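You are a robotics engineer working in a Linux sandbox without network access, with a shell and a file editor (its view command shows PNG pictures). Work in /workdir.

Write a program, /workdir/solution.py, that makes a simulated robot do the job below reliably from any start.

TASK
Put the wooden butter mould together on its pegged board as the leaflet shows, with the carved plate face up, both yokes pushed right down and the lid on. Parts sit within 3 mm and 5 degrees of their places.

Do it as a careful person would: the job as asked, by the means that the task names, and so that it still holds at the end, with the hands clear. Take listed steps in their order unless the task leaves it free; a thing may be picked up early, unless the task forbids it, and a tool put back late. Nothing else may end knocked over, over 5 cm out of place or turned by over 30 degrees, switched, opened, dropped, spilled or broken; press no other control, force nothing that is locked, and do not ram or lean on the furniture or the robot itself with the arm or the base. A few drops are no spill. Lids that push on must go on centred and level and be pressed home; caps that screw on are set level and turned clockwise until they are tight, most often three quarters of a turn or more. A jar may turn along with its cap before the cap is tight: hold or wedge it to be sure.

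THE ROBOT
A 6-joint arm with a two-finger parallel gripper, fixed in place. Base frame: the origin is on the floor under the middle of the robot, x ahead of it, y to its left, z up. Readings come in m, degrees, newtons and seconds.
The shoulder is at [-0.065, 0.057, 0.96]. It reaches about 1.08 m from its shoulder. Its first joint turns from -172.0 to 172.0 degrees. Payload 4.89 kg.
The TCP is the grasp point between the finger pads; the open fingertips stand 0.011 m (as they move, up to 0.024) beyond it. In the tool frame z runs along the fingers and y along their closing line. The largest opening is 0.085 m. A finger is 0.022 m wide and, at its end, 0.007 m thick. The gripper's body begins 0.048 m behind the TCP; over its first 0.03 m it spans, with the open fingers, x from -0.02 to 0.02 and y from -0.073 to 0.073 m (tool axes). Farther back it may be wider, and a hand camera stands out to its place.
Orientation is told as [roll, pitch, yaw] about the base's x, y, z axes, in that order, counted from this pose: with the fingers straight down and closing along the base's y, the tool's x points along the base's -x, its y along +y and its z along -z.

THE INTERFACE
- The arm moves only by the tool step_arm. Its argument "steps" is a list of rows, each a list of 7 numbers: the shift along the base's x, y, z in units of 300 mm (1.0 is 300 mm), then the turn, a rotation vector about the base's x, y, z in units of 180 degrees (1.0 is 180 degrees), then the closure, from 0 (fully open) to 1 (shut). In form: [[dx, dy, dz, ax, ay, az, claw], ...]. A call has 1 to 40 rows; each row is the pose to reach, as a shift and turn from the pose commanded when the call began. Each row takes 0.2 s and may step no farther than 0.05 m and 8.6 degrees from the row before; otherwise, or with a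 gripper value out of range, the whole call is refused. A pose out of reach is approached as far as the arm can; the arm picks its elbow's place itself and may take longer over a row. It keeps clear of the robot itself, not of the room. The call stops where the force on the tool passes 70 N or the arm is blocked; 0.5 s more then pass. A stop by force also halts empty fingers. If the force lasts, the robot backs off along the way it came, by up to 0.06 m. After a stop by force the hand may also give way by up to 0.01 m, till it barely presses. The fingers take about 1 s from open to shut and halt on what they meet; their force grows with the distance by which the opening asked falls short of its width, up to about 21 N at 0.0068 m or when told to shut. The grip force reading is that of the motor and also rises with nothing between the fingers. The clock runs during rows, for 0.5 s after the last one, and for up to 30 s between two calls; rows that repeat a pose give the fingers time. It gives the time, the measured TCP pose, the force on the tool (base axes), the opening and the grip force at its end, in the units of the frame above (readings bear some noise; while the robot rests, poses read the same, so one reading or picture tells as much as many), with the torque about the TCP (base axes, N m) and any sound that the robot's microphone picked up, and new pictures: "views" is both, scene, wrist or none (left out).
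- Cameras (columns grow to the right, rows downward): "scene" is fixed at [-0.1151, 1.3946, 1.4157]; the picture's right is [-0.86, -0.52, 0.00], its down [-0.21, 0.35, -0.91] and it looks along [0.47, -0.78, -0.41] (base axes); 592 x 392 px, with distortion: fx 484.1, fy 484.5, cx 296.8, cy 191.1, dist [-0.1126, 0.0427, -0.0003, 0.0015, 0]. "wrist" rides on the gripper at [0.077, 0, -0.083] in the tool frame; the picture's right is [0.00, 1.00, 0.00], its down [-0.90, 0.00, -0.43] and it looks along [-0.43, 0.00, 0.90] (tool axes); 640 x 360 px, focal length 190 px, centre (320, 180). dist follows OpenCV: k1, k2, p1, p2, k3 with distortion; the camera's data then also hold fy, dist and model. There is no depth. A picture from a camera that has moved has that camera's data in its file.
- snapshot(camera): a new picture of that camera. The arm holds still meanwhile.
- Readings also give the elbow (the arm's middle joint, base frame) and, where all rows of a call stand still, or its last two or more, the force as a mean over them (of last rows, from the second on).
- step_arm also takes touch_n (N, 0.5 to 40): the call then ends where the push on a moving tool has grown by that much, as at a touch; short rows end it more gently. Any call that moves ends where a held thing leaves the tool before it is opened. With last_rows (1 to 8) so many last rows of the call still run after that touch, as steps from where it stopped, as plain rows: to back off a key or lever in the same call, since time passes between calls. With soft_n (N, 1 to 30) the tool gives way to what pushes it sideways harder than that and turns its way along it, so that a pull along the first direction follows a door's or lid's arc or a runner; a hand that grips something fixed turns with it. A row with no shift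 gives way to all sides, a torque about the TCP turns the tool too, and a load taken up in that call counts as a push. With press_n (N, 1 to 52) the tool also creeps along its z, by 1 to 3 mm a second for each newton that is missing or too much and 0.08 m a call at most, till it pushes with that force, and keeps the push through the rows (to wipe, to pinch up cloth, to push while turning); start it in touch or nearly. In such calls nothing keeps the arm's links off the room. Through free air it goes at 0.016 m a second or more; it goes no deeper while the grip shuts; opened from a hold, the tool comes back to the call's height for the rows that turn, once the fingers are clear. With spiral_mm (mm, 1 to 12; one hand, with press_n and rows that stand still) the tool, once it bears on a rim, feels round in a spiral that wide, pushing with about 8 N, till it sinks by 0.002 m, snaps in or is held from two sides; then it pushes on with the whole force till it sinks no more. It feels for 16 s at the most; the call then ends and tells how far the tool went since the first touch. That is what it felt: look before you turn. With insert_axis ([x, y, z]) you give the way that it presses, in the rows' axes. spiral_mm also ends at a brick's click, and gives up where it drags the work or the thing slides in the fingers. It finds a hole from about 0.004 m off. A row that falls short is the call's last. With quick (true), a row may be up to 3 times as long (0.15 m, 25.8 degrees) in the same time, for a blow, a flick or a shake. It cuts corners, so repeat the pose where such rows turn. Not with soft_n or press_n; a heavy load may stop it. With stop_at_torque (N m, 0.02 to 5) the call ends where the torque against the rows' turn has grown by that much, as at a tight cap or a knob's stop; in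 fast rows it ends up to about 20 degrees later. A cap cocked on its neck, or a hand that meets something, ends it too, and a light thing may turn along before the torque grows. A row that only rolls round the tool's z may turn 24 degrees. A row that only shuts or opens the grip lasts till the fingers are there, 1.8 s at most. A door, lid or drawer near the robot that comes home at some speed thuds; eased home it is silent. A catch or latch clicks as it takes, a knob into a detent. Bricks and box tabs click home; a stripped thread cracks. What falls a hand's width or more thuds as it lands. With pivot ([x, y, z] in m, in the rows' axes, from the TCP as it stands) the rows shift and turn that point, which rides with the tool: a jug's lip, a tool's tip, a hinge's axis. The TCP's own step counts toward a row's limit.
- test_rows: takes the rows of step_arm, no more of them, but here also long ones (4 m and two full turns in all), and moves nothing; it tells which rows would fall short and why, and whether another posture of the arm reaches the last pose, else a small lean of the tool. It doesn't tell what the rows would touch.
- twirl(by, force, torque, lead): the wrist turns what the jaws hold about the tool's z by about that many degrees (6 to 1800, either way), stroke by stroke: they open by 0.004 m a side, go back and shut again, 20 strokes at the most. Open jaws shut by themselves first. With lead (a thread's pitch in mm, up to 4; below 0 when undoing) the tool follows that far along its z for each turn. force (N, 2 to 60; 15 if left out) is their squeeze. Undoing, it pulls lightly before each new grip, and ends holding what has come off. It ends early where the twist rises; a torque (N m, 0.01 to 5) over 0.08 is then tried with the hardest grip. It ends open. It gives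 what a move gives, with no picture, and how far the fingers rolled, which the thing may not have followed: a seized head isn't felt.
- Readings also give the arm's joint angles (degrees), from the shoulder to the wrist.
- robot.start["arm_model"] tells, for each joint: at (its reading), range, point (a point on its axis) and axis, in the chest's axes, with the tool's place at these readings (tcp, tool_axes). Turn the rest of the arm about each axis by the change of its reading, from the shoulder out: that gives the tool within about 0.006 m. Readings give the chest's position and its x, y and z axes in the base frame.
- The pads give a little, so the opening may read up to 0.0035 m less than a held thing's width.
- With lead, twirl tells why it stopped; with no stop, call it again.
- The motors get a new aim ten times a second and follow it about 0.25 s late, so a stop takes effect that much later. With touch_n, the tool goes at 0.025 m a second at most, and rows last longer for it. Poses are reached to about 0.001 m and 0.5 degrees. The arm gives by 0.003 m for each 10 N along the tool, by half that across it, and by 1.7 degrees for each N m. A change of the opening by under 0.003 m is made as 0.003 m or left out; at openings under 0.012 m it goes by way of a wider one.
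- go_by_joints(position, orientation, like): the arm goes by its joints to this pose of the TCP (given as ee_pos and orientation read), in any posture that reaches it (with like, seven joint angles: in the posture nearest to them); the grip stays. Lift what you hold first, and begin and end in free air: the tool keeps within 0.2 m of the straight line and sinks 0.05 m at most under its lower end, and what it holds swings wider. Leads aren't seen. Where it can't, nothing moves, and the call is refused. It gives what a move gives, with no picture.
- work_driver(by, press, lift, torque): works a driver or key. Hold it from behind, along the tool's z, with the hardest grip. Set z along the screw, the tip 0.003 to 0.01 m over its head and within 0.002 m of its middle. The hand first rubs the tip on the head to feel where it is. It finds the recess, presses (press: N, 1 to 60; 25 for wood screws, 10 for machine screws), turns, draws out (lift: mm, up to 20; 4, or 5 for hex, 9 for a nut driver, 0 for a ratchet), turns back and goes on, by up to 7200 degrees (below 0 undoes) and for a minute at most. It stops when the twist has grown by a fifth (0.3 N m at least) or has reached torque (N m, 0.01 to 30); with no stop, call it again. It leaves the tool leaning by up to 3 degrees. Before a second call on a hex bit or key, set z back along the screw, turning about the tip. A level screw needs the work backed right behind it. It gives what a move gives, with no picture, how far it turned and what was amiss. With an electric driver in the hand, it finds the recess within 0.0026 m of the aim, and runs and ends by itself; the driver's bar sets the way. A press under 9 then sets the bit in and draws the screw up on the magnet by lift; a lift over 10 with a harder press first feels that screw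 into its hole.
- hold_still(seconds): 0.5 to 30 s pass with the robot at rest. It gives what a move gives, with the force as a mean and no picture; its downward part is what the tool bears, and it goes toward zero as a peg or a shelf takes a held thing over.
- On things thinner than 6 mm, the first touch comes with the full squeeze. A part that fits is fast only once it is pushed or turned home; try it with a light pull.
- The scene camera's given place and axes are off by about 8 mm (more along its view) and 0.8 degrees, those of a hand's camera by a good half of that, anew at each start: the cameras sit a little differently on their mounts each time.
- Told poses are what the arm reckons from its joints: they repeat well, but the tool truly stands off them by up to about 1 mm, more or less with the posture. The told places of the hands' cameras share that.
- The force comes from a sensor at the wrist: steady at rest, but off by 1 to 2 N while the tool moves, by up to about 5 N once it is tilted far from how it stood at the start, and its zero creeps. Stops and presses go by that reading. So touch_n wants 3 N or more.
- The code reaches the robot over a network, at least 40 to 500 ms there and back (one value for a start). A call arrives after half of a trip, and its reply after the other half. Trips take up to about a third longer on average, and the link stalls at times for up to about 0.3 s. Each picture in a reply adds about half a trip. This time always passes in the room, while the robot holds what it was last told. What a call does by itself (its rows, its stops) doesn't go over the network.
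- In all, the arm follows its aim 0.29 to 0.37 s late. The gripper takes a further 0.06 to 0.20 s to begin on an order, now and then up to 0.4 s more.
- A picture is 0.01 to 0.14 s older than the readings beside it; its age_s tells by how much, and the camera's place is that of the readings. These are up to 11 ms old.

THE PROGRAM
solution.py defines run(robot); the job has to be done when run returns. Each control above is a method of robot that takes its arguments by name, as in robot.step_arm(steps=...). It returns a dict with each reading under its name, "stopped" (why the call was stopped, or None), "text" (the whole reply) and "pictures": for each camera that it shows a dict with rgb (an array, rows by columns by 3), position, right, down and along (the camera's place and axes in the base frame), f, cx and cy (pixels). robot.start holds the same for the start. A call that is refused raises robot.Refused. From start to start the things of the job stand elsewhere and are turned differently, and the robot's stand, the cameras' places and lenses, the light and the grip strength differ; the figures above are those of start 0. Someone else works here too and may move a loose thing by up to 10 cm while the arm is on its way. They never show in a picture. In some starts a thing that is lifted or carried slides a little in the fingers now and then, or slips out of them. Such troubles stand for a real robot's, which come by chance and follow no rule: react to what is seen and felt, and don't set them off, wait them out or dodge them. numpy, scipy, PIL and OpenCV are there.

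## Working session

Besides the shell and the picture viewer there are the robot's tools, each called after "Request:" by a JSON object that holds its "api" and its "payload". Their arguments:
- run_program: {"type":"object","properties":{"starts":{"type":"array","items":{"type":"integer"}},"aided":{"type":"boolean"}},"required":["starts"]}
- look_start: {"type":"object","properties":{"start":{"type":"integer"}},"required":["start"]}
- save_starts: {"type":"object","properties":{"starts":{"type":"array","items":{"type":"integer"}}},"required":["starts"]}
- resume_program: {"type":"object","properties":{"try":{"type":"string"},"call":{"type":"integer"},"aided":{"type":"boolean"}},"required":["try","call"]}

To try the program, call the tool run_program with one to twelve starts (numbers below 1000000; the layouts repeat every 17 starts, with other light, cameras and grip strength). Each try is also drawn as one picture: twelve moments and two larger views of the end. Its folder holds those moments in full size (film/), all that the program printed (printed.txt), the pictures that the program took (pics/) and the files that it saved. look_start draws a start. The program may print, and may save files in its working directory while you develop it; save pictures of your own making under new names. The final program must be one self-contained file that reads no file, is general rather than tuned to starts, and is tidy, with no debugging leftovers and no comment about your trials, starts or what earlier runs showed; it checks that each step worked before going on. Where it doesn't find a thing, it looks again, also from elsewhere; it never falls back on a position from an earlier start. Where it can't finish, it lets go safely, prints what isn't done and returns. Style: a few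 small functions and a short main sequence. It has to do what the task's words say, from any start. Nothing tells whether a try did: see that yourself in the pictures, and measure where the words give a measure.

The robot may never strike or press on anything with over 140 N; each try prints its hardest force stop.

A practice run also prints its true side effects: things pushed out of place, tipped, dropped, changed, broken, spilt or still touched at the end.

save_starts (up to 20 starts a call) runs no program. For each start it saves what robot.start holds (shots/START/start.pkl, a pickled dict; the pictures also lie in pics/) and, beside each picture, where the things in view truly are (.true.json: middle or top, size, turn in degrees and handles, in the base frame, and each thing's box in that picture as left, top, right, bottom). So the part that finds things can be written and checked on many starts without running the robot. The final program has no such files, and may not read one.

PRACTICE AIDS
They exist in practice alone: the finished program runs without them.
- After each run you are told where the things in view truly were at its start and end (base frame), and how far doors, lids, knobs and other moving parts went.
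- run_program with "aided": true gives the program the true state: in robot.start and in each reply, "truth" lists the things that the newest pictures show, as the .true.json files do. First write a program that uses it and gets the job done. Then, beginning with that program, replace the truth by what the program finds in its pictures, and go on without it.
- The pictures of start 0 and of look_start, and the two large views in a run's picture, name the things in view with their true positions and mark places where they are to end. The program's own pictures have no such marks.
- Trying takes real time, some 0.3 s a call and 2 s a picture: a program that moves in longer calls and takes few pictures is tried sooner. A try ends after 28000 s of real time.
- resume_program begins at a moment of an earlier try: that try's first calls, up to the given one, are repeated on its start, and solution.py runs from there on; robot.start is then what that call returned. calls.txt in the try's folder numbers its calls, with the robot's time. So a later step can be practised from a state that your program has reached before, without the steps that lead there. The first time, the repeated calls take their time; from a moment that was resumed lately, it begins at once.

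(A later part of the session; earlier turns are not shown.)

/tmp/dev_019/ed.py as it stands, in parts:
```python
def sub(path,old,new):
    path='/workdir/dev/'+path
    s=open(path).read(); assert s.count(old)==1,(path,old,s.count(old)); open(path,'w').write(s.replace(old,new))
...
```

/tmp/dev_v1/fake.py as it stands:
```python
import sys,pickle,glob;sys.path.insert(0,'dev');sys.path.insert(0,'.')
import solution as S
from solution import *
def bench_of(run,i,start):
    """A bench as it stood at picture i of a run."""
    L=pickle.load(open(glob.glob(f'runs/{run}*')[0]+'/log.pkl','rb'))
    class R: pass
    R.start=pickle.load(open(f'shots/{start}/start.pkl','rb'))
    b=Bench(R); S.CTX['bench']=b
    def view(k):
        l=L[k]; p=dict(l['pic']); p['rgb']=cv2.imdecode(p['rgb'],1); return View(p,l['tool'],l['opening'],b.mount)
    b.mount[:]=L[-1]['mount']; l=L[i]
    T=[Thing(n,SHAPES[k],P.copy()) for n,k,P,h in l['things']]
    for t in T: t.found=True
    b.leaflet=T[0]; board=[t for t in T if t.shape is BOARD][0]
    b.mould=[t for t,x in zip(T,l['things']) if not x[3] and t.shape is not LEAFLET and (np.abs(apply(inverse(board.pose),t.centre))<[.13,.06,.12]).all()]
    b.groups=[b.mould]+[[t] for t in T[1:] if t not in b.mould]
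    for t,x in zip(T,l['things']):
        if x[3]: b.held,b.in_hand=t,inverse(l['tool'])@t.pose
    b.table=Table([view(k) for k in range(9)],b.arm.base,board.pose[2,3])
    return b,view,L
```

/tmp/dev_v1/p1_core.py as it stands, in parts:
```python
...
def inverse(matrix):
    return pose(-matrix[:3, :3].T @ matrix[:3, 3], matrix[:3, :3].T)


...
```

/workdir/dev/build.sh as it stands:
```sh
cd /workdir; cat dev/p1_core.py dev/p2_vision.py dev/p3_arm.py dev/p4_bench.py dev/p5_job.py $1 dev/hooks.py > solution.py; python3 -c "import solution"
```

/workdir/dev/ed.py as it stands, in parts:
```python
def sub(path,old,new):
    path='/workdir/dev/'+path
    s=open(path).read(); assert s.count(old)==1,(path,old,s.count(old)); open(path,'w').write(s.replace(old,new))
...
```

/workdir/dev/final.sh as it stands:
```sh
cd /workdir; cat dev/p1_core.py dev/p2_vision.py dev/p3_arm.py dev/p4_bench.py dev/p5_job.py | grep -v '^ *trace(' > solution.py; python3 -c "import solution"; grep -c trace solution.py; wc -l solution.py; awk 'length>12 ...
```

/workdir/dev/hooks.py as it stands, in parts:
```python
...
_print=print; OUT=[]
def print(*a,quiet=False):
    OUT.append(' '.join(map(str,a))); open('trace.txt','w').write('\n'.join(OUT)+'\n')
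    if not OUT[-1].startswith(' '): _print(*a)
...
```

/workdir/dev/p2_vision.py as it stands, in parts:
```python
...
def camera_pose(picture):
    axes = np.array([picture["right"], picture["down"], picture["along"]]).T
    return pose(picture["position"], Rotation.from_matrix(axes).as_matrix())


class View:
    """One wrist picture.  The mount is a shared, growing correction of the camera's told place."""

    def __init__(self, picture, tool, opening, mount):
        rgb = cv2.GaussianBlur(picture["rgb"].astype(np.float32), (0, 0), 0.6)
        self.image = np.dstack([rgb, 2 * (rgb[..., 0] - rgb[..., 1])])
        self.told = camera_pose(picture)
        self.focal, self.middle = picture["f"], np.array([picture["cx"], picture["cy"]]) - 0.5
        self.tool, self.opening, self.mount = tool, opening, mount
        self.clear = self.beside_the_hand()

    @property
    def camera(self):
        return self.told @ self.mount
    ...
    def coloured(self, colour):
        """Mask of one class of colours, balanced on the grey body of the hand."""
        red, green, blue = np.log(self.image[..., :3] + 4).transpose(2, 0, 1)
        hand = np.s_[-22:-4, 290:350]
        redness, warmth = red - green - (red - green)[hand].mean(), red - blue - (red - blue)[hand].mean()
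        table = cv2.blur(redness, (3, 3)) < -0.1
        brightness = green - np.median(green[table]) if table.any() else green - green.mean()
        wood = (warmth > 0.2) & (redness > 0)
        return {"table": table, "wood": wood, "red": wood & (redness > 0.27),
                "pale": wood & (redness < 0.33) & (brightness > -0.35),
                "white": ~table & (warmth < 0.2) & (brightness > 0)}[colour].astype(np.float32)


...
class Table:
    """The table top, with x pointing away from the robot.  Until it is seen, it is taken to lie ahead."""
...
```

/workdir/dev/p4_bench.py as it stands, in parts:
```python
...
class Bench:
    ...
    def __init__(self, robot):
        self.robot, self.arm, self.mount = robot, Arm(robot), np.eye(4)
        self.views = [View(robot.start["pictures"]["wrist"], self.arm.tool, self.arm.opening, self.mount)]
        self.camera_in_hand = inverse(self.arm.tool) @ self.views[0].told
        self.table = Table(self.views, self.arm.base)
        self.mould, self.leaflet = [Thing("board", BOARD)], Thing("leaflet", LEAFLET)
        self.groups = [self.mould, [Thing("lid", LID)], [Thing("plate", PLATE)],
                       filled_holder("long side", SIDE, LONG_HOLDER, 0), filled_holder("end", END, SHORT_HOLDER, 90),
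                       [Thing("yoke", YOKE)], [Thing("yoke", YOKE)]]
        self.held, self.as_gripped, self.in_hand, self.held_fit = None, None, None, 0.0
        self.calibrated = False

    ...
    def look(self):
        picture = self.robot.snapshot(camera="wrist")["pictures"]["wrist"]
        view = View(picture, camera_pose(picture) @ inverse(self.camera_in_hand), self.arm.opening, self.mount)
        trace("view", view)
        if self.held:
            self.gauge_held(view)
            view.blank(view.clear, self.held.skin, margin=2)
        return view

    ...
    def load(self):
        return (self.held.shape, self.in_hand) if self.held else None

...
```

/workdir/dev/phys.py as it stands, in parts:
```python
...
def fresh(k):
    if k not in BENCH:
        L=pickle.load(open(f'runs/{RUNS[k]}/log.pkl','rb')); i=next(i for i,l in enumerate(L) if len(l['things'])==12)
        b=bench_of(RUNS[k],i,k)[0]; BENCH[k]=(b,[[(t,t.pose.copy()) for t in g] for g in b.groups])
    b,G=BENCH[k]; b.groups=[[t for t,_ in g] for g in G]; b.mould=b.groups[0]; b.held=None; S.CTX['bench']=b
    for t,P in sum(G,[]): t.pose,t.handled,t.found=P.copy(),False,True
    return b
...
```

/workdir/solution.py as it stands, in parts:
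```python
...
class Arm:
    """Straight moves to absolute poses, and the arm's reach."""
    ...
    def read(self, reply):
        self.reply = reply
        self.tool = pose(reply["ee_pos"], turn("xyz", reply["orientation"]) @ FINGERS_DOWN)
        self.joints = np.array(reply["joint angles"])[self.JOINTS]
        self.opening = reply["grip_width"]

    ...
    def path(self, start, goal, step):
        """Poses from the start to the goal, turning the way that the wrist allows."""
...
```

```bash
cd /workdir; cat > dev/wb.py <<'EOF'
import glob,sys,cv2,numpy as np
seen=set()
for d in sorted(glob.glob('runs/*'),reverse=True):
    st=int(d.split('start')[1])
    fs=sorted(glob.glob(d+'/pics/*_wrist.png'))
    if st in seen or len(fs)<20: continue
    seen.add(st)
    H=[];T=[];B=[]
    for f in fs[:22]:
        im=cv2.GaussianBlur(cv2.imread(f)[...,::-1].astype(np.float32),(0,0),0.6)
        r,g,b=np.log(im+4).transpose(2,0,1)
        h=np.s_[-22:-4,290:350]
        H.append((r-g)[h].mean()); B.append(im[h].mean())
        x=cv2.blur(r-g,(5,5))[:230]
        T.append(np.percentile(x,8))
    H=np.array(H);T=np.array(T)
    print(d[5:],'hand',np.round([H.min(),np.median(H),H.max()],3),'lum',np.round([min(B),max(B)]),'table',np.round([np.median(T),T.max()],3),'diff',np.round([np.median(T-H),(T-H)[1:].max()],3))
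EOF
python3 dev/wb.py
```

```text
043_start66 hand [-0.04   0.005  0.044] lum [28. 56.] table [-0.209 -0.189] diff [-0.211 -0.17 ]
043_start65 hand [-0.105  0.066  0.318] lum [ 68. 175.] table [-0.161 -0.152] diff [-0.228 -0.06 ]
043_start64 hand [-0.018  0.021  0.05 ] lum [25. 50.] table [-0.187 -0.176] diff [-0.21  -0.168]
043_start62 hand [-0.036 -0.015  0.006] lum [21. 40.] table [-0.213 -0.208] diff [-0.2   -0.177]
043_start61 hand [-0.034  0.063  0.115] lum [ 67. 129.] table [-0.155 -0.14 ] diff [-0.219 -0.119]
042_start13 hand [0.017 0.025 0.039] lum [30. 53.] table [-0.191 -0.187] diff [-0.216 -0.206]
041_start7 hand [-0.006  0.03   0.069] lum [26. 48.] table [-0.179 -0.167] diff [-0.21  -0.175]
041_start14 hand [-0.058 -0.005  0.023] lum [25. 49.] table [-0.224 -0.217] diff [-0.22  -0.165]
041_start12 hand [-0.001  0.016  0.085] lum [37. 81.] table [-0.202 -0.194] diff [-0.219 -0.197]
040_start60 hand [-0.026  0.014  0.052] lum [25. 49.] table [-0.203 -0.181] diff [-0.22  -0.178]
035_start59 hand [0.009 0.033 0.06 ] lum [27. 56.] table [-0.18  -0.174] diff [-0.213 -0.191]
035_start58 hand [-0.042  0.014  0.066] lum [ 57. 104.] table [-0.199 -0.192] diff [-0.212 -0.159]
035_start57 hand [-0.016  0.023  0.052] lum [30. 70.] table [-0.187 -0.178] diff [-0.213 -0.171]
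035_start56 hand [-0.096  0.027  0.123] lum [ 45. 134.] table [-0.197 -0.19 ] diff [-0.225 -0.097]
035_start55 hand [-0.067 -0.051 -0.026] lum [34. 57.] table [-0.251 -0.248] diff [-0.201 -0.184]
034_start9 hand [-0.017  0.078  0.111] lum [18. 53.] table [-0.139 -0.121] diff [-0.217 -0.124]
034_start5 hand [-0.11   0.006  0.034] lum [15. 57.] table [-0.208 -0.201] diff [-0.214 -0.098]
033_start1 hand [-0.226 -0.     0.017] lum [14. 64.] table [-0.208 -0.199] diff [-0.206  0.022]
031_start3 hand [-0.028  0.019  0.054] lum [24. 48.] table [-0.196 -0.189] diff [-0.215 -0.169]
031_start16 hand [-0.063 -0.024  0.013] lum [28. 54.] table [-0.227 -0.22 ] diff [-0.205 -0.162]
031_start15 hand [-0.031  0.007  0.023] lum [24. 47.] table [-0.214 -0.197] diff [-0.217 -0.183]
030_start6 hand [0.039 0.073 0.115] lum [31. 60.] table [-0.141 -0.125] diff [-0.215 -0.178]
030_start11 hand [-0.001  0.007  0.031] lum [26. 57.] table [-0.204 -0.194] diff [-0.21 -0.2 ]
030_start10 hand [0.009 0.038 0.078] lum [23. 49.] table [-0.173 -0.164] diff [-0.21 -0.18]
029_start8 hand [0.005 0.032 0.066] lum [22. 42.] table [-0.183 -0.174] diff [-0.214 -0.196]
028_start2 hand [-0.012  0.055  0.079] lum [28. 59.] table [-0.16  -0.148] diff [-0.213 -0.143]
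027_start54 hand [-0.032  0.01   0.051] lum [44. 79.] table [-0.203 -0.198] diff [-0.214 -0.171]
027_start53 hand [0.021 0.066 0.085] lum [31. 55.] table [-0.157 -0.145] diff [-0.222 -0.177]
027_start52 hand [-0.069 -0.017 -0.005] lum [25. 57.] table [-0.23  -0.224] diff [-0.213 -0.159]
027_start51 hand [-0.038  0.002  0.033] lum [22. 41.] table [-0.21 -0.2 ] diff [-0.211 -0.175]
027_start50 hand [-0.129  0.037  0.23 ] lum [ 84. 247.] table [-0.144 -0.134] diff [-0.181 -0.013]
027_start49 hand [-0.036  0.013  0.041] lum [28. 54.] table [-0.203 -0.192] diff [-0.217 -0.167]
026_start48 hand [0.004 0.045 0.077] lum [30. 62.] table [-0.171 -0.166] diff [-0.218 -0.175]
024_start47 hand [0.015 0.046 0.08 ] lum [28. 55.] table [-0.171 -0.156] diff [-0.218 -0.186]
024_start46 hand [-0.01   0.028  0.064] lum [22. 46.] table [-0.181 -0.167] diff [-0.212 -0.164]
024_start45 hand [-0.003  0.041  0.066] lum [25. 57.] table [-0.176 -0.169] diff [-0.215 -0.176]
024_start44 hand [-0.053 -0.005  0.011] lum [29. 58.] table [-0.212 -0.201] diff [-0.209 -0.166]
024_start43 hand [-0.011  0.007  0.044] lum [26. 52.] table [-0.202 -0.198] diff [-0.21  -0.195]
022_start4 hand [-0.07  -0.044 -0.014] lum [27. 52.] table [-0.247 -0.243] diff [-0.205 -0.178]
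022_start0 hand [-0.045  0.011  0.042] lum [24. 51.] table [-0.208 -0.195] diff [-0.22  -0.164]
019_start42 hand [-0.03  -0.012  0.007] lum [24. 49.] table [-0.22 -0.21] diff [-0.208 -0.19 ]
019_start37 hand [-0.039  0.003  0.033] lum [27. 54.] table [-0.211 -0.204] diff [-0.214 -0.173]
019_start33 hand [-0.047 -0.021  0.016] lum [28. 55.] table [-0.23 -0.22] diff [-0.208 -0.18 ]
019_start32 hand [-0.025  0.008  0.032] lum [35. 67.] table [-0.203 -0.195] diff [-0.211 -0.176]
019_start31 hand [-0.095 -0.05  -0.022] lum [26. 52.] table [-0.262 -0.252] diff [-0.213 -0.162]
019_start30 hand [-0.059 -0.016  0.017] lum [40. 64.] table [-0.232 -0.215] diff [-0.214 -0.169]
019_start29 hand [0.095 0.114 0.138] lum [28. 50.] table [-0.109 -0.099] diff [-0.22  -0.206]
018_start24 hand [-0.022  0.015  0.022] lum [28. 42.] table [-0.192 -0.184] diff [-0.205 -0.171]
015_start28 hand [0.006 0.02  0.04 ] lum [26. 46.] table [-0.184 -0.176] diff [-0.206 -0.184]
015_start27 hand [0.098 0.118 0.145] lum [28. 53.] table [-0.105 -0.093] diff [-0.224 -0.201]
015_start26 hand [-0.03  -0.006  0.026] lum [26. 52.] table [-0.213 -0.208] diff [-0.207 -0.182]
015_start25 hand [0.123 0.138 0.163] lum [35. 63.] table [-0.079 -0.074] diff [-0.216 -0.201]
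014_start23 hand [0.003 0.054 0.073] lum [29. 56.] table [-0.159 -0.155] diff [-0.213 -0.159]
014_start22 hand [0.047 0.072 0.097] lum [37. 68.] table [-0.147 -0.141] diff [-0.219 -0.19 ]
014_start19 hand [0.017 0.05  0.065] lum [27. 64.] table [-0.165 -0.16 ] diff [-0.215 -0.182]
014_start18 hand [-0.047 -0.014  0.008] lum [23. 44.] table [-0.224 -0.216] diff [-0.209 -0.179]
012_start21 hand [0.016 0.031 0.055] lum [31. 62.] table [-0.176 -0.173] diff [-0.208 -0.189]
012_start20 hand [-0.005  0.027  0.048] lum [29. 48.] table [-0.193 -0.184] diff [-0.221 -0.186]
```

```bash
cd /workdir; cat > dev/wb.py <<'EOF'
import glob,sys,cv2,numpy as np,pickle
from multiprocessing import Pool
def one(d):
    fs=sorted(glob.glob(d+'/pics/*_wrist.png'))
    H=[];T=[]
    for f in fs[:70]:
        im=cv2.GaussianBlur(cv2.imread(f)[...,::-1].astype(np.float32),(0,0),0.6)
        r,g,b=np.log(im+4).transpose(2,0,1)
        h=np.s_[-22:-4,290:350]
        H.append([(r-g)[h].mean(),(r-b)[h].mean()])
        x=cv2.blur(r-g,(5,5))[:230]
        m=x<np.percentile(x,8)+0.05
        T.append([np.median(x[m]),np.median((r-b)[:230][m])])
    return d,np.array(H),np.array(T)
seen=set();ds=[]
for d in sorted(glob.glob('runs/*'),reverse=True):
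    st=int(d.split('start')[1])
    if st in seen or len(glob.glob(d+'/pics/*_wrist.png'))<20: continue
    seen.add(st); ds.append(d)
R=Pool(4).map(one,ds); pickle.dump(R,open('/tmp/wb.pkl','wb'))
for d,H,T in R:
    t=np.median(T[1:16],0)
    print(d[5:].ljust(12),*[np.round(t-np.median(H[:k],0),2) for k in (1,2,4,10,16,70)],'Tsd',np.round(T[4:16].std(0),3))
EOF
python3 dev/wb.py
```

```text
043_start66  [-0.19 -0.04] [-0.19 -0.07] [-0.19 -0.07] [-0.19 -0.07] [-0.19 -0.09] [-0.19 -0.09] Tsd [0.003 0.004]
043_start65  [-0.22 -0.13] [-0.22 -0.13] [-0.22 -0.13] [-0.21 -0.12] [-0.21 -0.12] [-0.22 -0.14] Tsd [0.004 0.004]
043_start64  [-0.19 -0.06] [-0.19 -0.06] [-0.19 -0.06] [-0.19 -0.06] [-0.19 -0.06] [-0.19 -0.07] Tsd [0.004 0.004]
043_start62  [-0.18 -0.03] [-0.18 -0.03] [-0.19 -0.05] [-0.19 -0.08] [-0.19 -0.08] [-0.19 -0.1 ] Tsd [0.008 0.004]
043_start61  [-0.21 -0.1 ] [-0.2  -0.08] [-0.2  -0.08] [-0.2  -0.08] [-0.2 -0.1] [-0.2  -0.12] Tsd [0.003 0.003]
042_start13  [-0.2  -0.13] [-0.2  -0.09] [-0.2  -0.08] [-0.2  -0.08] [-0.2  -0.09] [-0.2 -0.1] Tsd [0.003 0.003]
041_start7   [-0.19 -0.07] [-0.19 -0.06] [-0.19 -0.06] [-0.19 -0.08] [-0.19 -0.09] [-0.2 -0.1] Tsd [0.005 0.004]
041_start14  [-0.21 -0.08] [-0.21 -0.09] [-0.21 -0.09] [-0.2  -0.08] [-0.2  -0.09] [-0.2  -0.12] Tsd [0.004 0.005]
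041_start12  [-0.2  -0.08] [-0.21 -0.1 ] [-0.21 -0.1 ] [-0.2  -0.09] [-0.2 -0.1] [-0.2  -0.14] Tsd [0.002 0.006]
040_start60  [-0.24 -0.24] [-0.22 -0.16] [-0.2  -0.08] [-0.2  -0.08] [-0.2  -0.08] [-0.2  -0.12] Tsd [0.008 0.004]
035_start59  [-0.19 -0.06] [-0.19 -0.06] [-0.19 -0.06] [-0.2  -0.07] [-0.2  -0.07] [-0.2  -0.11] Tsd [0.003 0.004]
035_start58  [-0.22 -0.1 ] [-0.18 -0.06] [-0.19 -0.06] [-0.2  -0.09] [-0.2 -0.1] [-0.19 -0.07] Tsd [0.004 0.006]
035_start57  [-0.19 -0.05] [-0.19 -0.06] [-0.19 -0.07] [-0.19 -0.08] [-0.19 -0.08] [-0.19 -0.11] Tsd [0.005 0.005]
035_start56  [-0.22 -0.12] [-0.22 -0.11] [-0.22 -0.11] [-0.21 -0.1 ] [-0.21 -0.11] [-0.2 -0.1] Tsd [0.003 0.005]
035_start55  [-0.19 -0.06] [-0.19 -0.05] [-0.19 -0.05] [-0.19 -0.05] [-0.19 -0.06] [-0.19 -0.07] Tsd [0.002 0.002]
034_start9   [-0.2  -0.08] [-0.2 -0.1] [-0.2 -0.1] [-0.2  -0.08] [-0.2  -0.09] [-0.2 -0.1] Tsd [0.003 0.003]
034_start5   [-0.19 -0.07] [-0.19 -0.07] [-0.19 -0.08] [-0.19 -0.08] [-0.19 -0.08] [-0.2  -0.12] Tsd [0.001 0.005]
033_start1   [-0.19 -0.06] [-0.19 -0.09] [-0.19 -0.09] [-0.19 -0.06] [-0.19 -0.07] [-0.19 -0.06] Tsd [0.003 0.003]
031_start3   [-0.19 -0.06] [-0.19 -0.07] [-0.19 -0.07] [-0.19 -0.07] [-0.2  -0.08] [-0.2  -0.09] Tsd [0.004 0.004]
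031_start16  [-0.18 -0.06] [-0.19 -0.07] [-0.19 -0.07] [-0.19 -0.06] [-0.19 -0.07] [-0.19 -0.09] Tsd [0.003 0.005]
031_start15  [-0.2  -0.07] [-0.2  -0.08] [-0.2  -0.09] [-0.2  -0.08] [-0.2  -0.09] [-0.21 -0.1 ] Tsd [0.003 0.004]
030_start6   [-0.2  -0.06] [-0.19 -0.07] [-0.2  -0.07] [-0.2  -0.08] [-0.2  -0.09] [-0.2  -0.12] Tsd [0.005 0.009]
030_start11  [-0.2  -0.06] [-0.2  -0.07] [-0.19 -0.07] [-0.19 -0.08] [-0.19 -0.09] [-0.2  -0.11] Tsd [0.006 0.006]
030_start10  [-0.19 -0.06] [-0.19 -0.06] [-0.19 -0.06] [-0.2  -0.06] [-0.19 -0.07] [-0.19 -0.09] Tsd [0.003 0.003]
029_start8   [-0.2  -0.07] [-0.2  -0.06] [-0.2  -0.06] [-0.2  -0.07] [-0.2  -0.08] [-0.2  -0.13] Tsd [0.005 0.007]
028_start2   [-0.19 -0.05] [-0.19 -0.07] [-0.19 -0.07] [-0.19 -0.07] [-0.19 -0.07] [-0.19 -0.11] Tsd [0.003 0.006]
027_start54  [-0.2  -0.07] [-0.2  -0.09] [-0.2  -0.09] [-0.2  -0.08] [-0.2 -0.1] [-0.2 -0.1] Tsd [0.003 0.004]
027_start53  [-0.21 -0.08] [-0.21 -0.1 ] [-0.2 -0.1] [-0.2  -0.08] [-0.2  -0.08] [-0.21 -0.12] Tsd [0.003 0.006]
027_start52  [-0.2  -0.06] [-0.19 -0.08] [-0.19 -0.08] [-0.19 -0.07] [-0.19 -0.07] [-0.19 -0.12] Tsd [0.004 0.004]
027_start51  [-0.19 -0.07] [-0.19 -0.08] [-0.19 -0.08] [-0.19 -0.08] [-0.19 -0.08] [-0.19 -0.08] Tsd [0.004 0.003]
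027_start50  [-0.15 -0.08] [-0.15 -0.08] [-0.16 -0.08] [-0.17 -0.05] [-0.17 -0.07] [-0.17 -0.09] Tsd [0.006 0.009]
027_start49  [-0.19 -0.04] [-0.2  -0.07] [-0.2  -0.07] [-0.2  -0.06] [-0.2  -0.08] [-0.2  -0.08] Tsd [0.003 0.002]
026_start48  [-0.2  -0.06] [-0.2  -0.08] [-0.2  -0.08] [-0.2  -0.07] [-0.2  -0.08] [-0.2  -0.09] Tsd [0.004 0.003]
024_start47  [-0.2  -0.09] [-0.2 -0.1] [-0.2 -0.1] [-0.2  -0.09] [-0.2  -0.09] [-0.2  -0.09] Tsd [0.002 0.004]
024_start46  [-0.19 -0.07] [-0.19 -0.07] [-0.19 -0.07] [-0.19 -0.07] [-0.19 -0.08] [-0.2  -0.13] Tsd [0.006 0.004]
024_start45  [-0.2  -0.05] [-0.2  -0.06] [-0.2  -0.06] [-0.2  -0.08] [-0.2  -0.09] [-0.2 -0.1] Tsd [0.005 0.002]
024_start44  [-0.19 -0.05] [-0.19 -0.07] [-0.19 -0.07] [-0.19 -0.06] [-0.19 -0.07] [-0.19 -0.08] Tsd [0.004 0.003]
024_start43  [-0.19 -0.07] [-0.19 -0.07] [-0.19 -0.07] [-0.19 -0.07] [-0.19 -0.08] [-0.2 -0.1] Tsd [0.003 0.003]
022_start4   [-0.19 -0.05] [-0.19 -0.05] [-0.19 -0.05] [-0.19 -0.05] [-0.19 -0.06] [-0.18 -0.07] Tsd [0.002 0.003]
022_start0   [-0.21 -0.09] [-0.21 -0.09] [-0.21 -0.09] [-0.2  -0.08] [-0.2  -0.09] [-0.21 -0.11] Tsd [0.004 0.003]
019_start42  [-0.2  -0.07] [-0.2  -0.06] [-0.19 -0.06] [-0.19 -0.06] [-0.19 -0.07] [-0.19 -0.09] Tsd [0.005 0.005]
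019_start37  [-0.2  -0.08] [-0.2  -0.09] [-0.2  -0.09] [-0.2  -0.07] [-0.2  -0.09] [-0.2 -0.1] Tsd [0.004 0.004]
019_start33  [-0.2  -0.09] [-0.2  -0.09] [-0.2  -0.09] [-0.2  -0.09] [-0.2  -0.09] [-0.2 -0.1] Tsd [0.005 0.006]
019_start32  [-0.19 -0.03] [-0.19 -0.06] [-0.19 -0.07] [-0.19 -0.07] [-0.19 -0.09] [-0.2  -0.09] Tsd [0.003 0.003]
019_start31  [-0.2  -0.07] [-0.2  -0.08] [-0.2  -0.09] [-0.2  -0.07] [-0.2  -0.09] [-0.2  -0.11] Tsd [0.004 0.003]
019_start30  [-0.2  -0.07] [-0.2  -0.09] [-0.2  -0.09] [-0.19 -0.07] [-0.2  -0.08] [-0.2 -0.1] Tsd [0.003 0.004]
019_start29  [-0.21 -0.07] [-0.21 -0.09] [-0.21 -0.09] [-0.2  -0.08] [-0.2  -0.09] [-0.21 -0.13] Tsd [0.004 0.004]
018_start24  [-0.19 -0.11] [-0.19 -0.12] [-0.19 -0.11] [-0.19 -0.07] [-0.19 -0.07] [-0.19 -0.07] Tsd [0.004 0.009]
015_start28  [-0.19 -0.03] [-0.19 -0.03] [-0.19 -0.04] [-0.19 -0.07] [-0.19 -0.07] [-0.19 -0.09] Tsd [0.006 0.003]
015_start27  [-0.21 -0.09] [-0.21 -0.11] [-0.21 -0.11] [-0.2  -0.09] [-0.2 -0.1] [-0.21 -0.14] Tsd [0.003 0.004]
015_start26  [-0.19 -0.05] [-0.19 -0.06] [-0.19 -0.06] [-0.19 -0.06] [-0.19 -0.07] [-0.2  -0.11] Tsd [0.003 0.003]
015_start25  [-0.2  -0.08] [-0.2  -0.07] [-0.19 -0.07] [-0.2  -0.08] [-0.2  -0.09] [-0.2 -0.1] Tsd [0.004 0.004]
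014_start23  [-0.2  -0.05] [-0.19 -0.07] [-0.2  -0.07] [-0.19 -0.08] [-0.2  -0.09] [-0.2  -0.12] Tsd [0.004 0.004]
014_start22  [-0.2  -0.08] [-0.21 -0.09] [-0.21 -0.09] [-0.2  -0.08] [-0.2  -0.09] [-0.2  -0.11] Tsd [0.002 0.004]
014_start19  [-0.2  -0.07] [-0.2  -0.06] [-0.2  -0.06] [-0.2  -0.07] [-0.2  -0.07] [-0.2  -0.11] Tsd [0.002 0.005]
014_start18  [-0.19 -0.06] [-0.19 -0.05] [-0.19 -0.05] [-0.19 -0.06] [-0.19 -0.06] [-0.19 -0.1 ] Tsd [0.004 0.003]
012_start21  [-0.19 -0.05] [-0.19 -0.05] [-0.19 -0.05] [-0.19 -0.06] [-0.19 -0.06] [-0.18 -0.07] Tsd [0.003 0.004]
012_start20  [-0.21 -0.07] [-0.21 -0.09] [-0.2  -0.09] [-0.2  -0.08] [-0.21 -0.1 ] [-0.21 -0.12] Tsd [0.004 0.005]
```

```bash
cd /workdir; cat > /tmp/e.py <<'EOF'
import sys; sys.path.insert(0,'/workdir/dev')
from ed import *
sub('p2_vision.py' if 'class View' in open('/workdir/dev/p2_vision.py').read() else 'p1_core.py','''    """One wrist picture.  The mount is a shared, growing correction of the camera's told place."""

    def __init__(self, picture, tool, opening, mount):
        rgb = cv2.GaussianBlur(picture["rgb"].astype(np.float32), (0, 0), 0.6)
''','''    """One wrist picture.  All views share the correction of the camera's told place, and the casts seen so far."""

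    def __init__(self, picture, tool, opening, mount, casts):
        rgb = cv2.GaussianBlur(picture["rgb"].astype(np.float32), (0, 0), 0.6)
        hand = np.log(rgb[-22:-4, 290:350] + 4).mean((0, 1))
        casts.append(hand - hand[1])
''')
f='p2_vision.py' if 'class View' in open('/workdir/dev/p2_vision.py').read() else 'p1_core.py'
sub(f,'self.tool, self.opening, self.mount = tool, opening, mount','self.tool, self.opening, self.mount, self.casts = tool, opening, mount, casts')
sub(f,'''        """Mask of one class of colours, balanced on the grey body of the hand."""
        red, green, blue = np.log(self.image[..., :3] + 4).transpose(2, 0, 1)
        hand = np.s_[-22:-4, 290:350]
        redness, warmth = red - green - (red - green)[hand].mean(), red - blue - (red - blue)[hand].mean()
''','''        """Mask of one class of colours, balanced on the grey body of the hand in the first views."""
        red, green, blue = (np.log(self.image[..., :3] + 4) - np.median(self.casts[:12], axis=0)).transpose(2, 0, 1)
        redness, warmth = red - green, red - blue
''')
sub('p4_bench.py','''        self.robot, self.arm, self.mount = robot, Arm(robot), np.eye(4)
        self.views = [View(robot.start["pictures"]["wrist"], self.arm.tool, self.arm.opening, self.mount)]
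''','''        self.robot, self.arm, self.mount, self.casts = robot, Arm(robot), np.eye(4), []
        self.views = [View(robot.start["pictures"]["wrist"], self.arm.tool, self.arm.opening, self.mount, self.casts)]
''')
sub('p4_bench.py','''        view = View(picture, camera_pose(picture) @ inverse(self.camera_in_hand), self.arm.opening, self.mount)
''','''        tool = camera_pose(picture) @ inverse(self.camera_in_hand)
        view = View(picture, tool, self.arm.opening, self.mount, self.casts)
''')
EOF
cat dev/ed.py; python3 /tmp/e.py; grep -ln "View(" dev/*.py; grep -n "View(" dev/show.py dev/resume.py dev/phys.py dev/fake.py; sh dev/build.sh; python3 - <<'EOF'
import sys,glob,json,pickle;sys.path.insert(0,'/workdir')
from solution import *
import solution as S
from multiprocessing import Pool
def one(d):
    L=pickle.load(open(d+'/log.pkl','rb'))
    if len(L)<12: return None
    casts=[];vs=[]
    p0=json.load(open(d+'/pics/000_wrist.json')); p0['rgb']=cv2.imread(d+'/pics/000_wrist.png')[...,::-1].copy()
    cih=inverse(L[0]['tool'])@camera_pose(L[0]['pic'])
    vs=[View(p0,camera_pose(p0)@inverse(cih),0.085,np.eye(4),casts)]
    out=[]
    for e in L[:9]:
        p=dict(e['pic']); p['rgb']=cv2.imdecode(p['rgb'],1)
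        vs.append(View(p,e['tool'],e['opening'],np.eye(4),casts))
        if len(vs) in (4,10):
            t=Table(vs,np.array([-0.065,0.057,0])); out.append((np.round(t.half,2).tolist(),round(t.yaw)))
    return d,out
ds=[d for d in sorted(glob.glob('/workdir/runs/*')) if glob.glob(d+'/log.pkl') and int(d.split('/')[-1][:3])>=19 and glob.glob(d+'/pics/000_wrist.json')]
for d in ds:
    try: r=one(d)
    except Exception as ex: r=(d,repr(ex))
    if r: S._print(r[0][14:],r[1])
EOF
```

```text
def sub(path,old,new):
    path='/workdir/dev/'+path
    s=open(path).read(); assert s.count(old)==1,(path,old,s.count(old)); open(path,'w').write(s.replace(old,new))
def between(path,a,b,new):
    path='/workdir/dev/'+path
    s=open(path).read(); assert s.count(a)==1,(a,s.count(a)); i=s.index(a); j=s.index(b,i+1) if b else len(s); open(path,'w').write(s[:i]+new+s[j:])
dev/fake.py
dev/final_v1.py
dev/final_v2.py
dev/final_v3.py
dev/final_v4.py
dev/l1.py
dev/o1.py
dev/p4_bench.py
dev/show.py
dev/t1.py
dev/t2.py
dev/t3.py
dev/show.py:7:    v=View(p,l['tool'],l['opening'],(l['mount'] if not np.allclose(l['mount'],np.eye(4)) else L[-1]['mount']).copy())
dev/fake.py:11:        l=L[k]; p=dict(l['pic']); p['rgb']=cv2.imdecode(p['rgb'],1); return View(p,l['tool'],l['opening'],b.mount)
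019_start29 [([0.45, 0.59], 360), ([0.45, 0.6], 360)]
019_start30 [([0.46, 0.6], 360), ([0.46, 0.6], 360)]
019_start31 [([0.45, 0.59], 0), ([0.45, 0.59], 0)]
019_start32 [([0.45, 0.59], 45), ([0.45, 0.59], 45)]
019_start33 [([0.46, 0.59], 360), ([0.46, 0.6], 360)]
019_start37 [([0.44, 0.6], 360), ([0.46, 0.6], 360)]
019_start42 [([0.44, 0.59], 360), ([0.45, 0.59], 360)]
020_start0 [([0.45, 0.59], 1), ([0.45, 0.58], 360)]
020_start2 [([0.44, 0.57], 360), ([0.45, 0.58], 360)]
020_start4 [([0.43, 0.58], 0), ([0.45, 0.59], 360)]
020_start6 [([0.46, 0.6], 45), ([0.46, 0.6], 45)]
022_start0 [([0.45, 0.59], 1), ([0.45, 0.58], 360)]
022_start2 [([0.44, 0.57], 360), ([0.45, 0.58], 360)]
022_start4 [([0.43, 0.58], 0), ([0.45, 0.59], 360)]
022_start7 [([0.44, 0.58], 0), ([0.44, 0.59], 360)]
026_start48 [([0.44, 0.57], 360), ([0.44, 0.58], 0)]
027_start49 [([0.45, 0.58], 45), ([0.45, 0.59], 45)]
027_start50 [([0.47, 0.61], 360), ([0.47, 0.61], 360)]
027_start51 [([0.44, 0.58], 359), ([0.44, 0.58], 360)]
027_start52 [([0.44, 0.58], 0), ([0.44, 0.59], 0)]
027_start53 [([0.45, 0.59], 360), ([0.45, 0.59], 360)]
027_start54 [([0.43, 0.59], 1), ([0.46, 0.6], 360)]
028_start1 [([0.44, 0.59], 360), ([0.44, 0.59], 360)]
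028_start2 [([0.44, 0.58], 359), ([0.44, 0.58], 360)]
028_start3 [([0.44, 0.59], 1), ([0.45, 0.58], 360)]
028_start5 [([0.44, 0.57], 360), ([0.44, 0.58], 360)]
028_start8 [([0.45, 0.6], 360), ([0.46, 0.6], 360)]
030_start10 [([0.45, 0.58], 0), ([0.45, 0.58], 360)]
030_start11 [([0.46, 0.6], 44), ([0.46, 0.62], 44)]
030_start12 [([0.45, 0.59], 360), ([0.45, 0.6], 360)]
030_start13 [([0.45, 0.6], 360), ([0.45, 0.6], 360)]
030_start6 [([0.46, 0.6], 45), ([0.46, 0.6], 45)]
030_start9 [([0.44, 0.58], 360), ([0.44, 0.58], 360)]
031_start14 [([0.44, 0.58], 0), ([0.45, 0.58], 360)]
031_start15 [([0.46, 0.56], 45), ([0.46, 0.6], 45)]
031_start16 [([0.45, 0.58], 0), ([0.45, 0.59], 0)]
031_start3 [([0.44, 0.59], 1), ([0.45, 0.58], 360)]
032_start1 [([0.44, 0.59], 360), ([0.44, 0.59], 360)]
033_start1 [([0.44, 0.59], 360), ([0.44, 0.59], 360)]
034_start5 [([0.44, 0.57], 360), ([0.44, 0.58], 360)]
034_start9 [([0.44, 0.58], 360), ([0.45, 0.58], 360)]
036_start60 [([0.44, 0.58], 0), ([0.44, 0.58], 0)]
041_start12 [([0.46, 0.59], 360), ([0.45, 0.6], 360)]
041_start13 [([0.46, 0.6], 360), ([0.46, 0.6], 360)]
041_start14 [([0.44, 0.58], 0), ([0.45, 0.58], 360)]
041_start7 [([0.44, 0.58], 0), ([0.45, 0.59], 359)]
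```

```bash
cd /workdir; sed -i 's/\.copy())$/.copy(),[])/' dev/show.py; sed -i "s/l\['opening'\],b.mount)/l['opening'],b.mount,[])/" dev/fake.py; sh dev/final.sh; grep -n "trace" solution.py; python3 -m pyflakes solution.py 2>&1 | head; cp solution.py dev/final_v5.py
```

```text
0
1619 solution.py
python3.13: No module named pyflakes
```

Request:
{"api": "run_program", "payload": {"starts": [63,50]}}

```text
start 63: the program ran to its end; ended at 774 s after 331 calls; force stops 0; side effects: none; picture: runs/048_start63/film.png
truly, at the start (base frame, m): mould board middle [0.622, 0.156, 0.755], turned -6.0 degrees; carved plate middle [0.868, -0.099, 0.748], turned -26.0 degrees; long mould side middle [0.716, 0.455, 0.786], turned -88.0 degrees; short mould end middle [0.713, 0.029, 0.781], turned -78.0 degrees; locking yoke middle [0.613, 0.504, 0.759], turned 88.0 degrees; long mould side middle [0.774, 0.457, 0.786], turned 92.0 degrees; short mould end middle [0.725, -0.028, 0.781], turned -78.0 degrees; locking yoke middle [0.581, 0.314, 0.759], turned -114.0 degrees; mould lid middle [0.452, -0.028, 0.765], turned -58.0 degrees
truly, at the end (base frame, m): mould board middle [0.622, 0.157, 0.755], turned -6.0 degrees; long mould side middle [0.627, 0.191, 0.788], turned 174.0 degrees; short mould end middle [0.553, 0.164, 0.793], turned -6.0 degrees; locking yoke middle [0.53, 0.166, 0.819], turned 174.0 degrees; long mould side middle [0.62, 0.123, 0.788], turned -6.0 degrees; locking yoke middle [0.717, 0.147, 0.819], turned -6.0 degrees; mould lid middle [0.624, 0.158, 0.837], turned -6.0 degrees; short draining holder middle [0.719, 0.001, 0.751], turned -78.0 degrees; butter mould leaflet middle [0.971, 0.257, 0.873], turned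 -93.0 degrees; long draining holder middle [0.745, 0.456, 0.751], turned -88.0 degrees
Setback: the arm was stopped in row 2: the held thing left the tool; the commanded pose is now the measured one.
The butter mould is assembled.

start 50: the program ran to its end; ended at 586 s after 312 calls; force stops 0; side effects: none; picture: runs/048_start50/film.png
truly, at the start (base frame, m): mould board middle [0.674, 0.197, 0.755], turned -141.0 degrees; carved plate middle [0.754, -0.251, 0.748], turned 29.0 degrees; long mould side middle [0.765, 0.521, 0.786], turned -107.0 degrees; short mould end middle [0.79, -0.024, 0.781], turned -83.0 degrees; locking yoke middle [0.587, 0.473, 0.759], turned 10.0 degrees; long mould side middle [0.82, 0.504, 0.786], turned 73.0 degrees; short mould end middle [0.797, -0.081, 0.781], turned -83.0 degrees; locking yoke middle [0.663, 0.415, 0.759], turned 8.0 degrees; mould lid middle [0.612, -0.094, 0.765], turned -161.0 degrees
truly, at the end (base frame, m): mould board middle [0.674, 0.194, 0.755], turned -142.0 degrees; long mould side middle [0.653, 0.221, 0.788], turned -142.0 degrees; locking yoke middle [0.6, 0.136, 0.819], turned -142.0 degrees; long mould side middle [0.695, 0.167, 0.788], turned 38.0 degrees; locking yoke middle [0.748, 0.252, 0.819], turned -142.0 degrees; mould lid middle [0.675, 0.194, 0.837], turned -142.0 degrees; short draining holder middle [0.793, -0.053, 0.751], turned -83.0 degrees; butter mould leaflet middle [0.99, 0.107, 0.873], turned -85.0 degrees; long draining holder middle [0.792, 0.513, 0.751], turned -107.0 degrees
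The butter mould is assembled.
```

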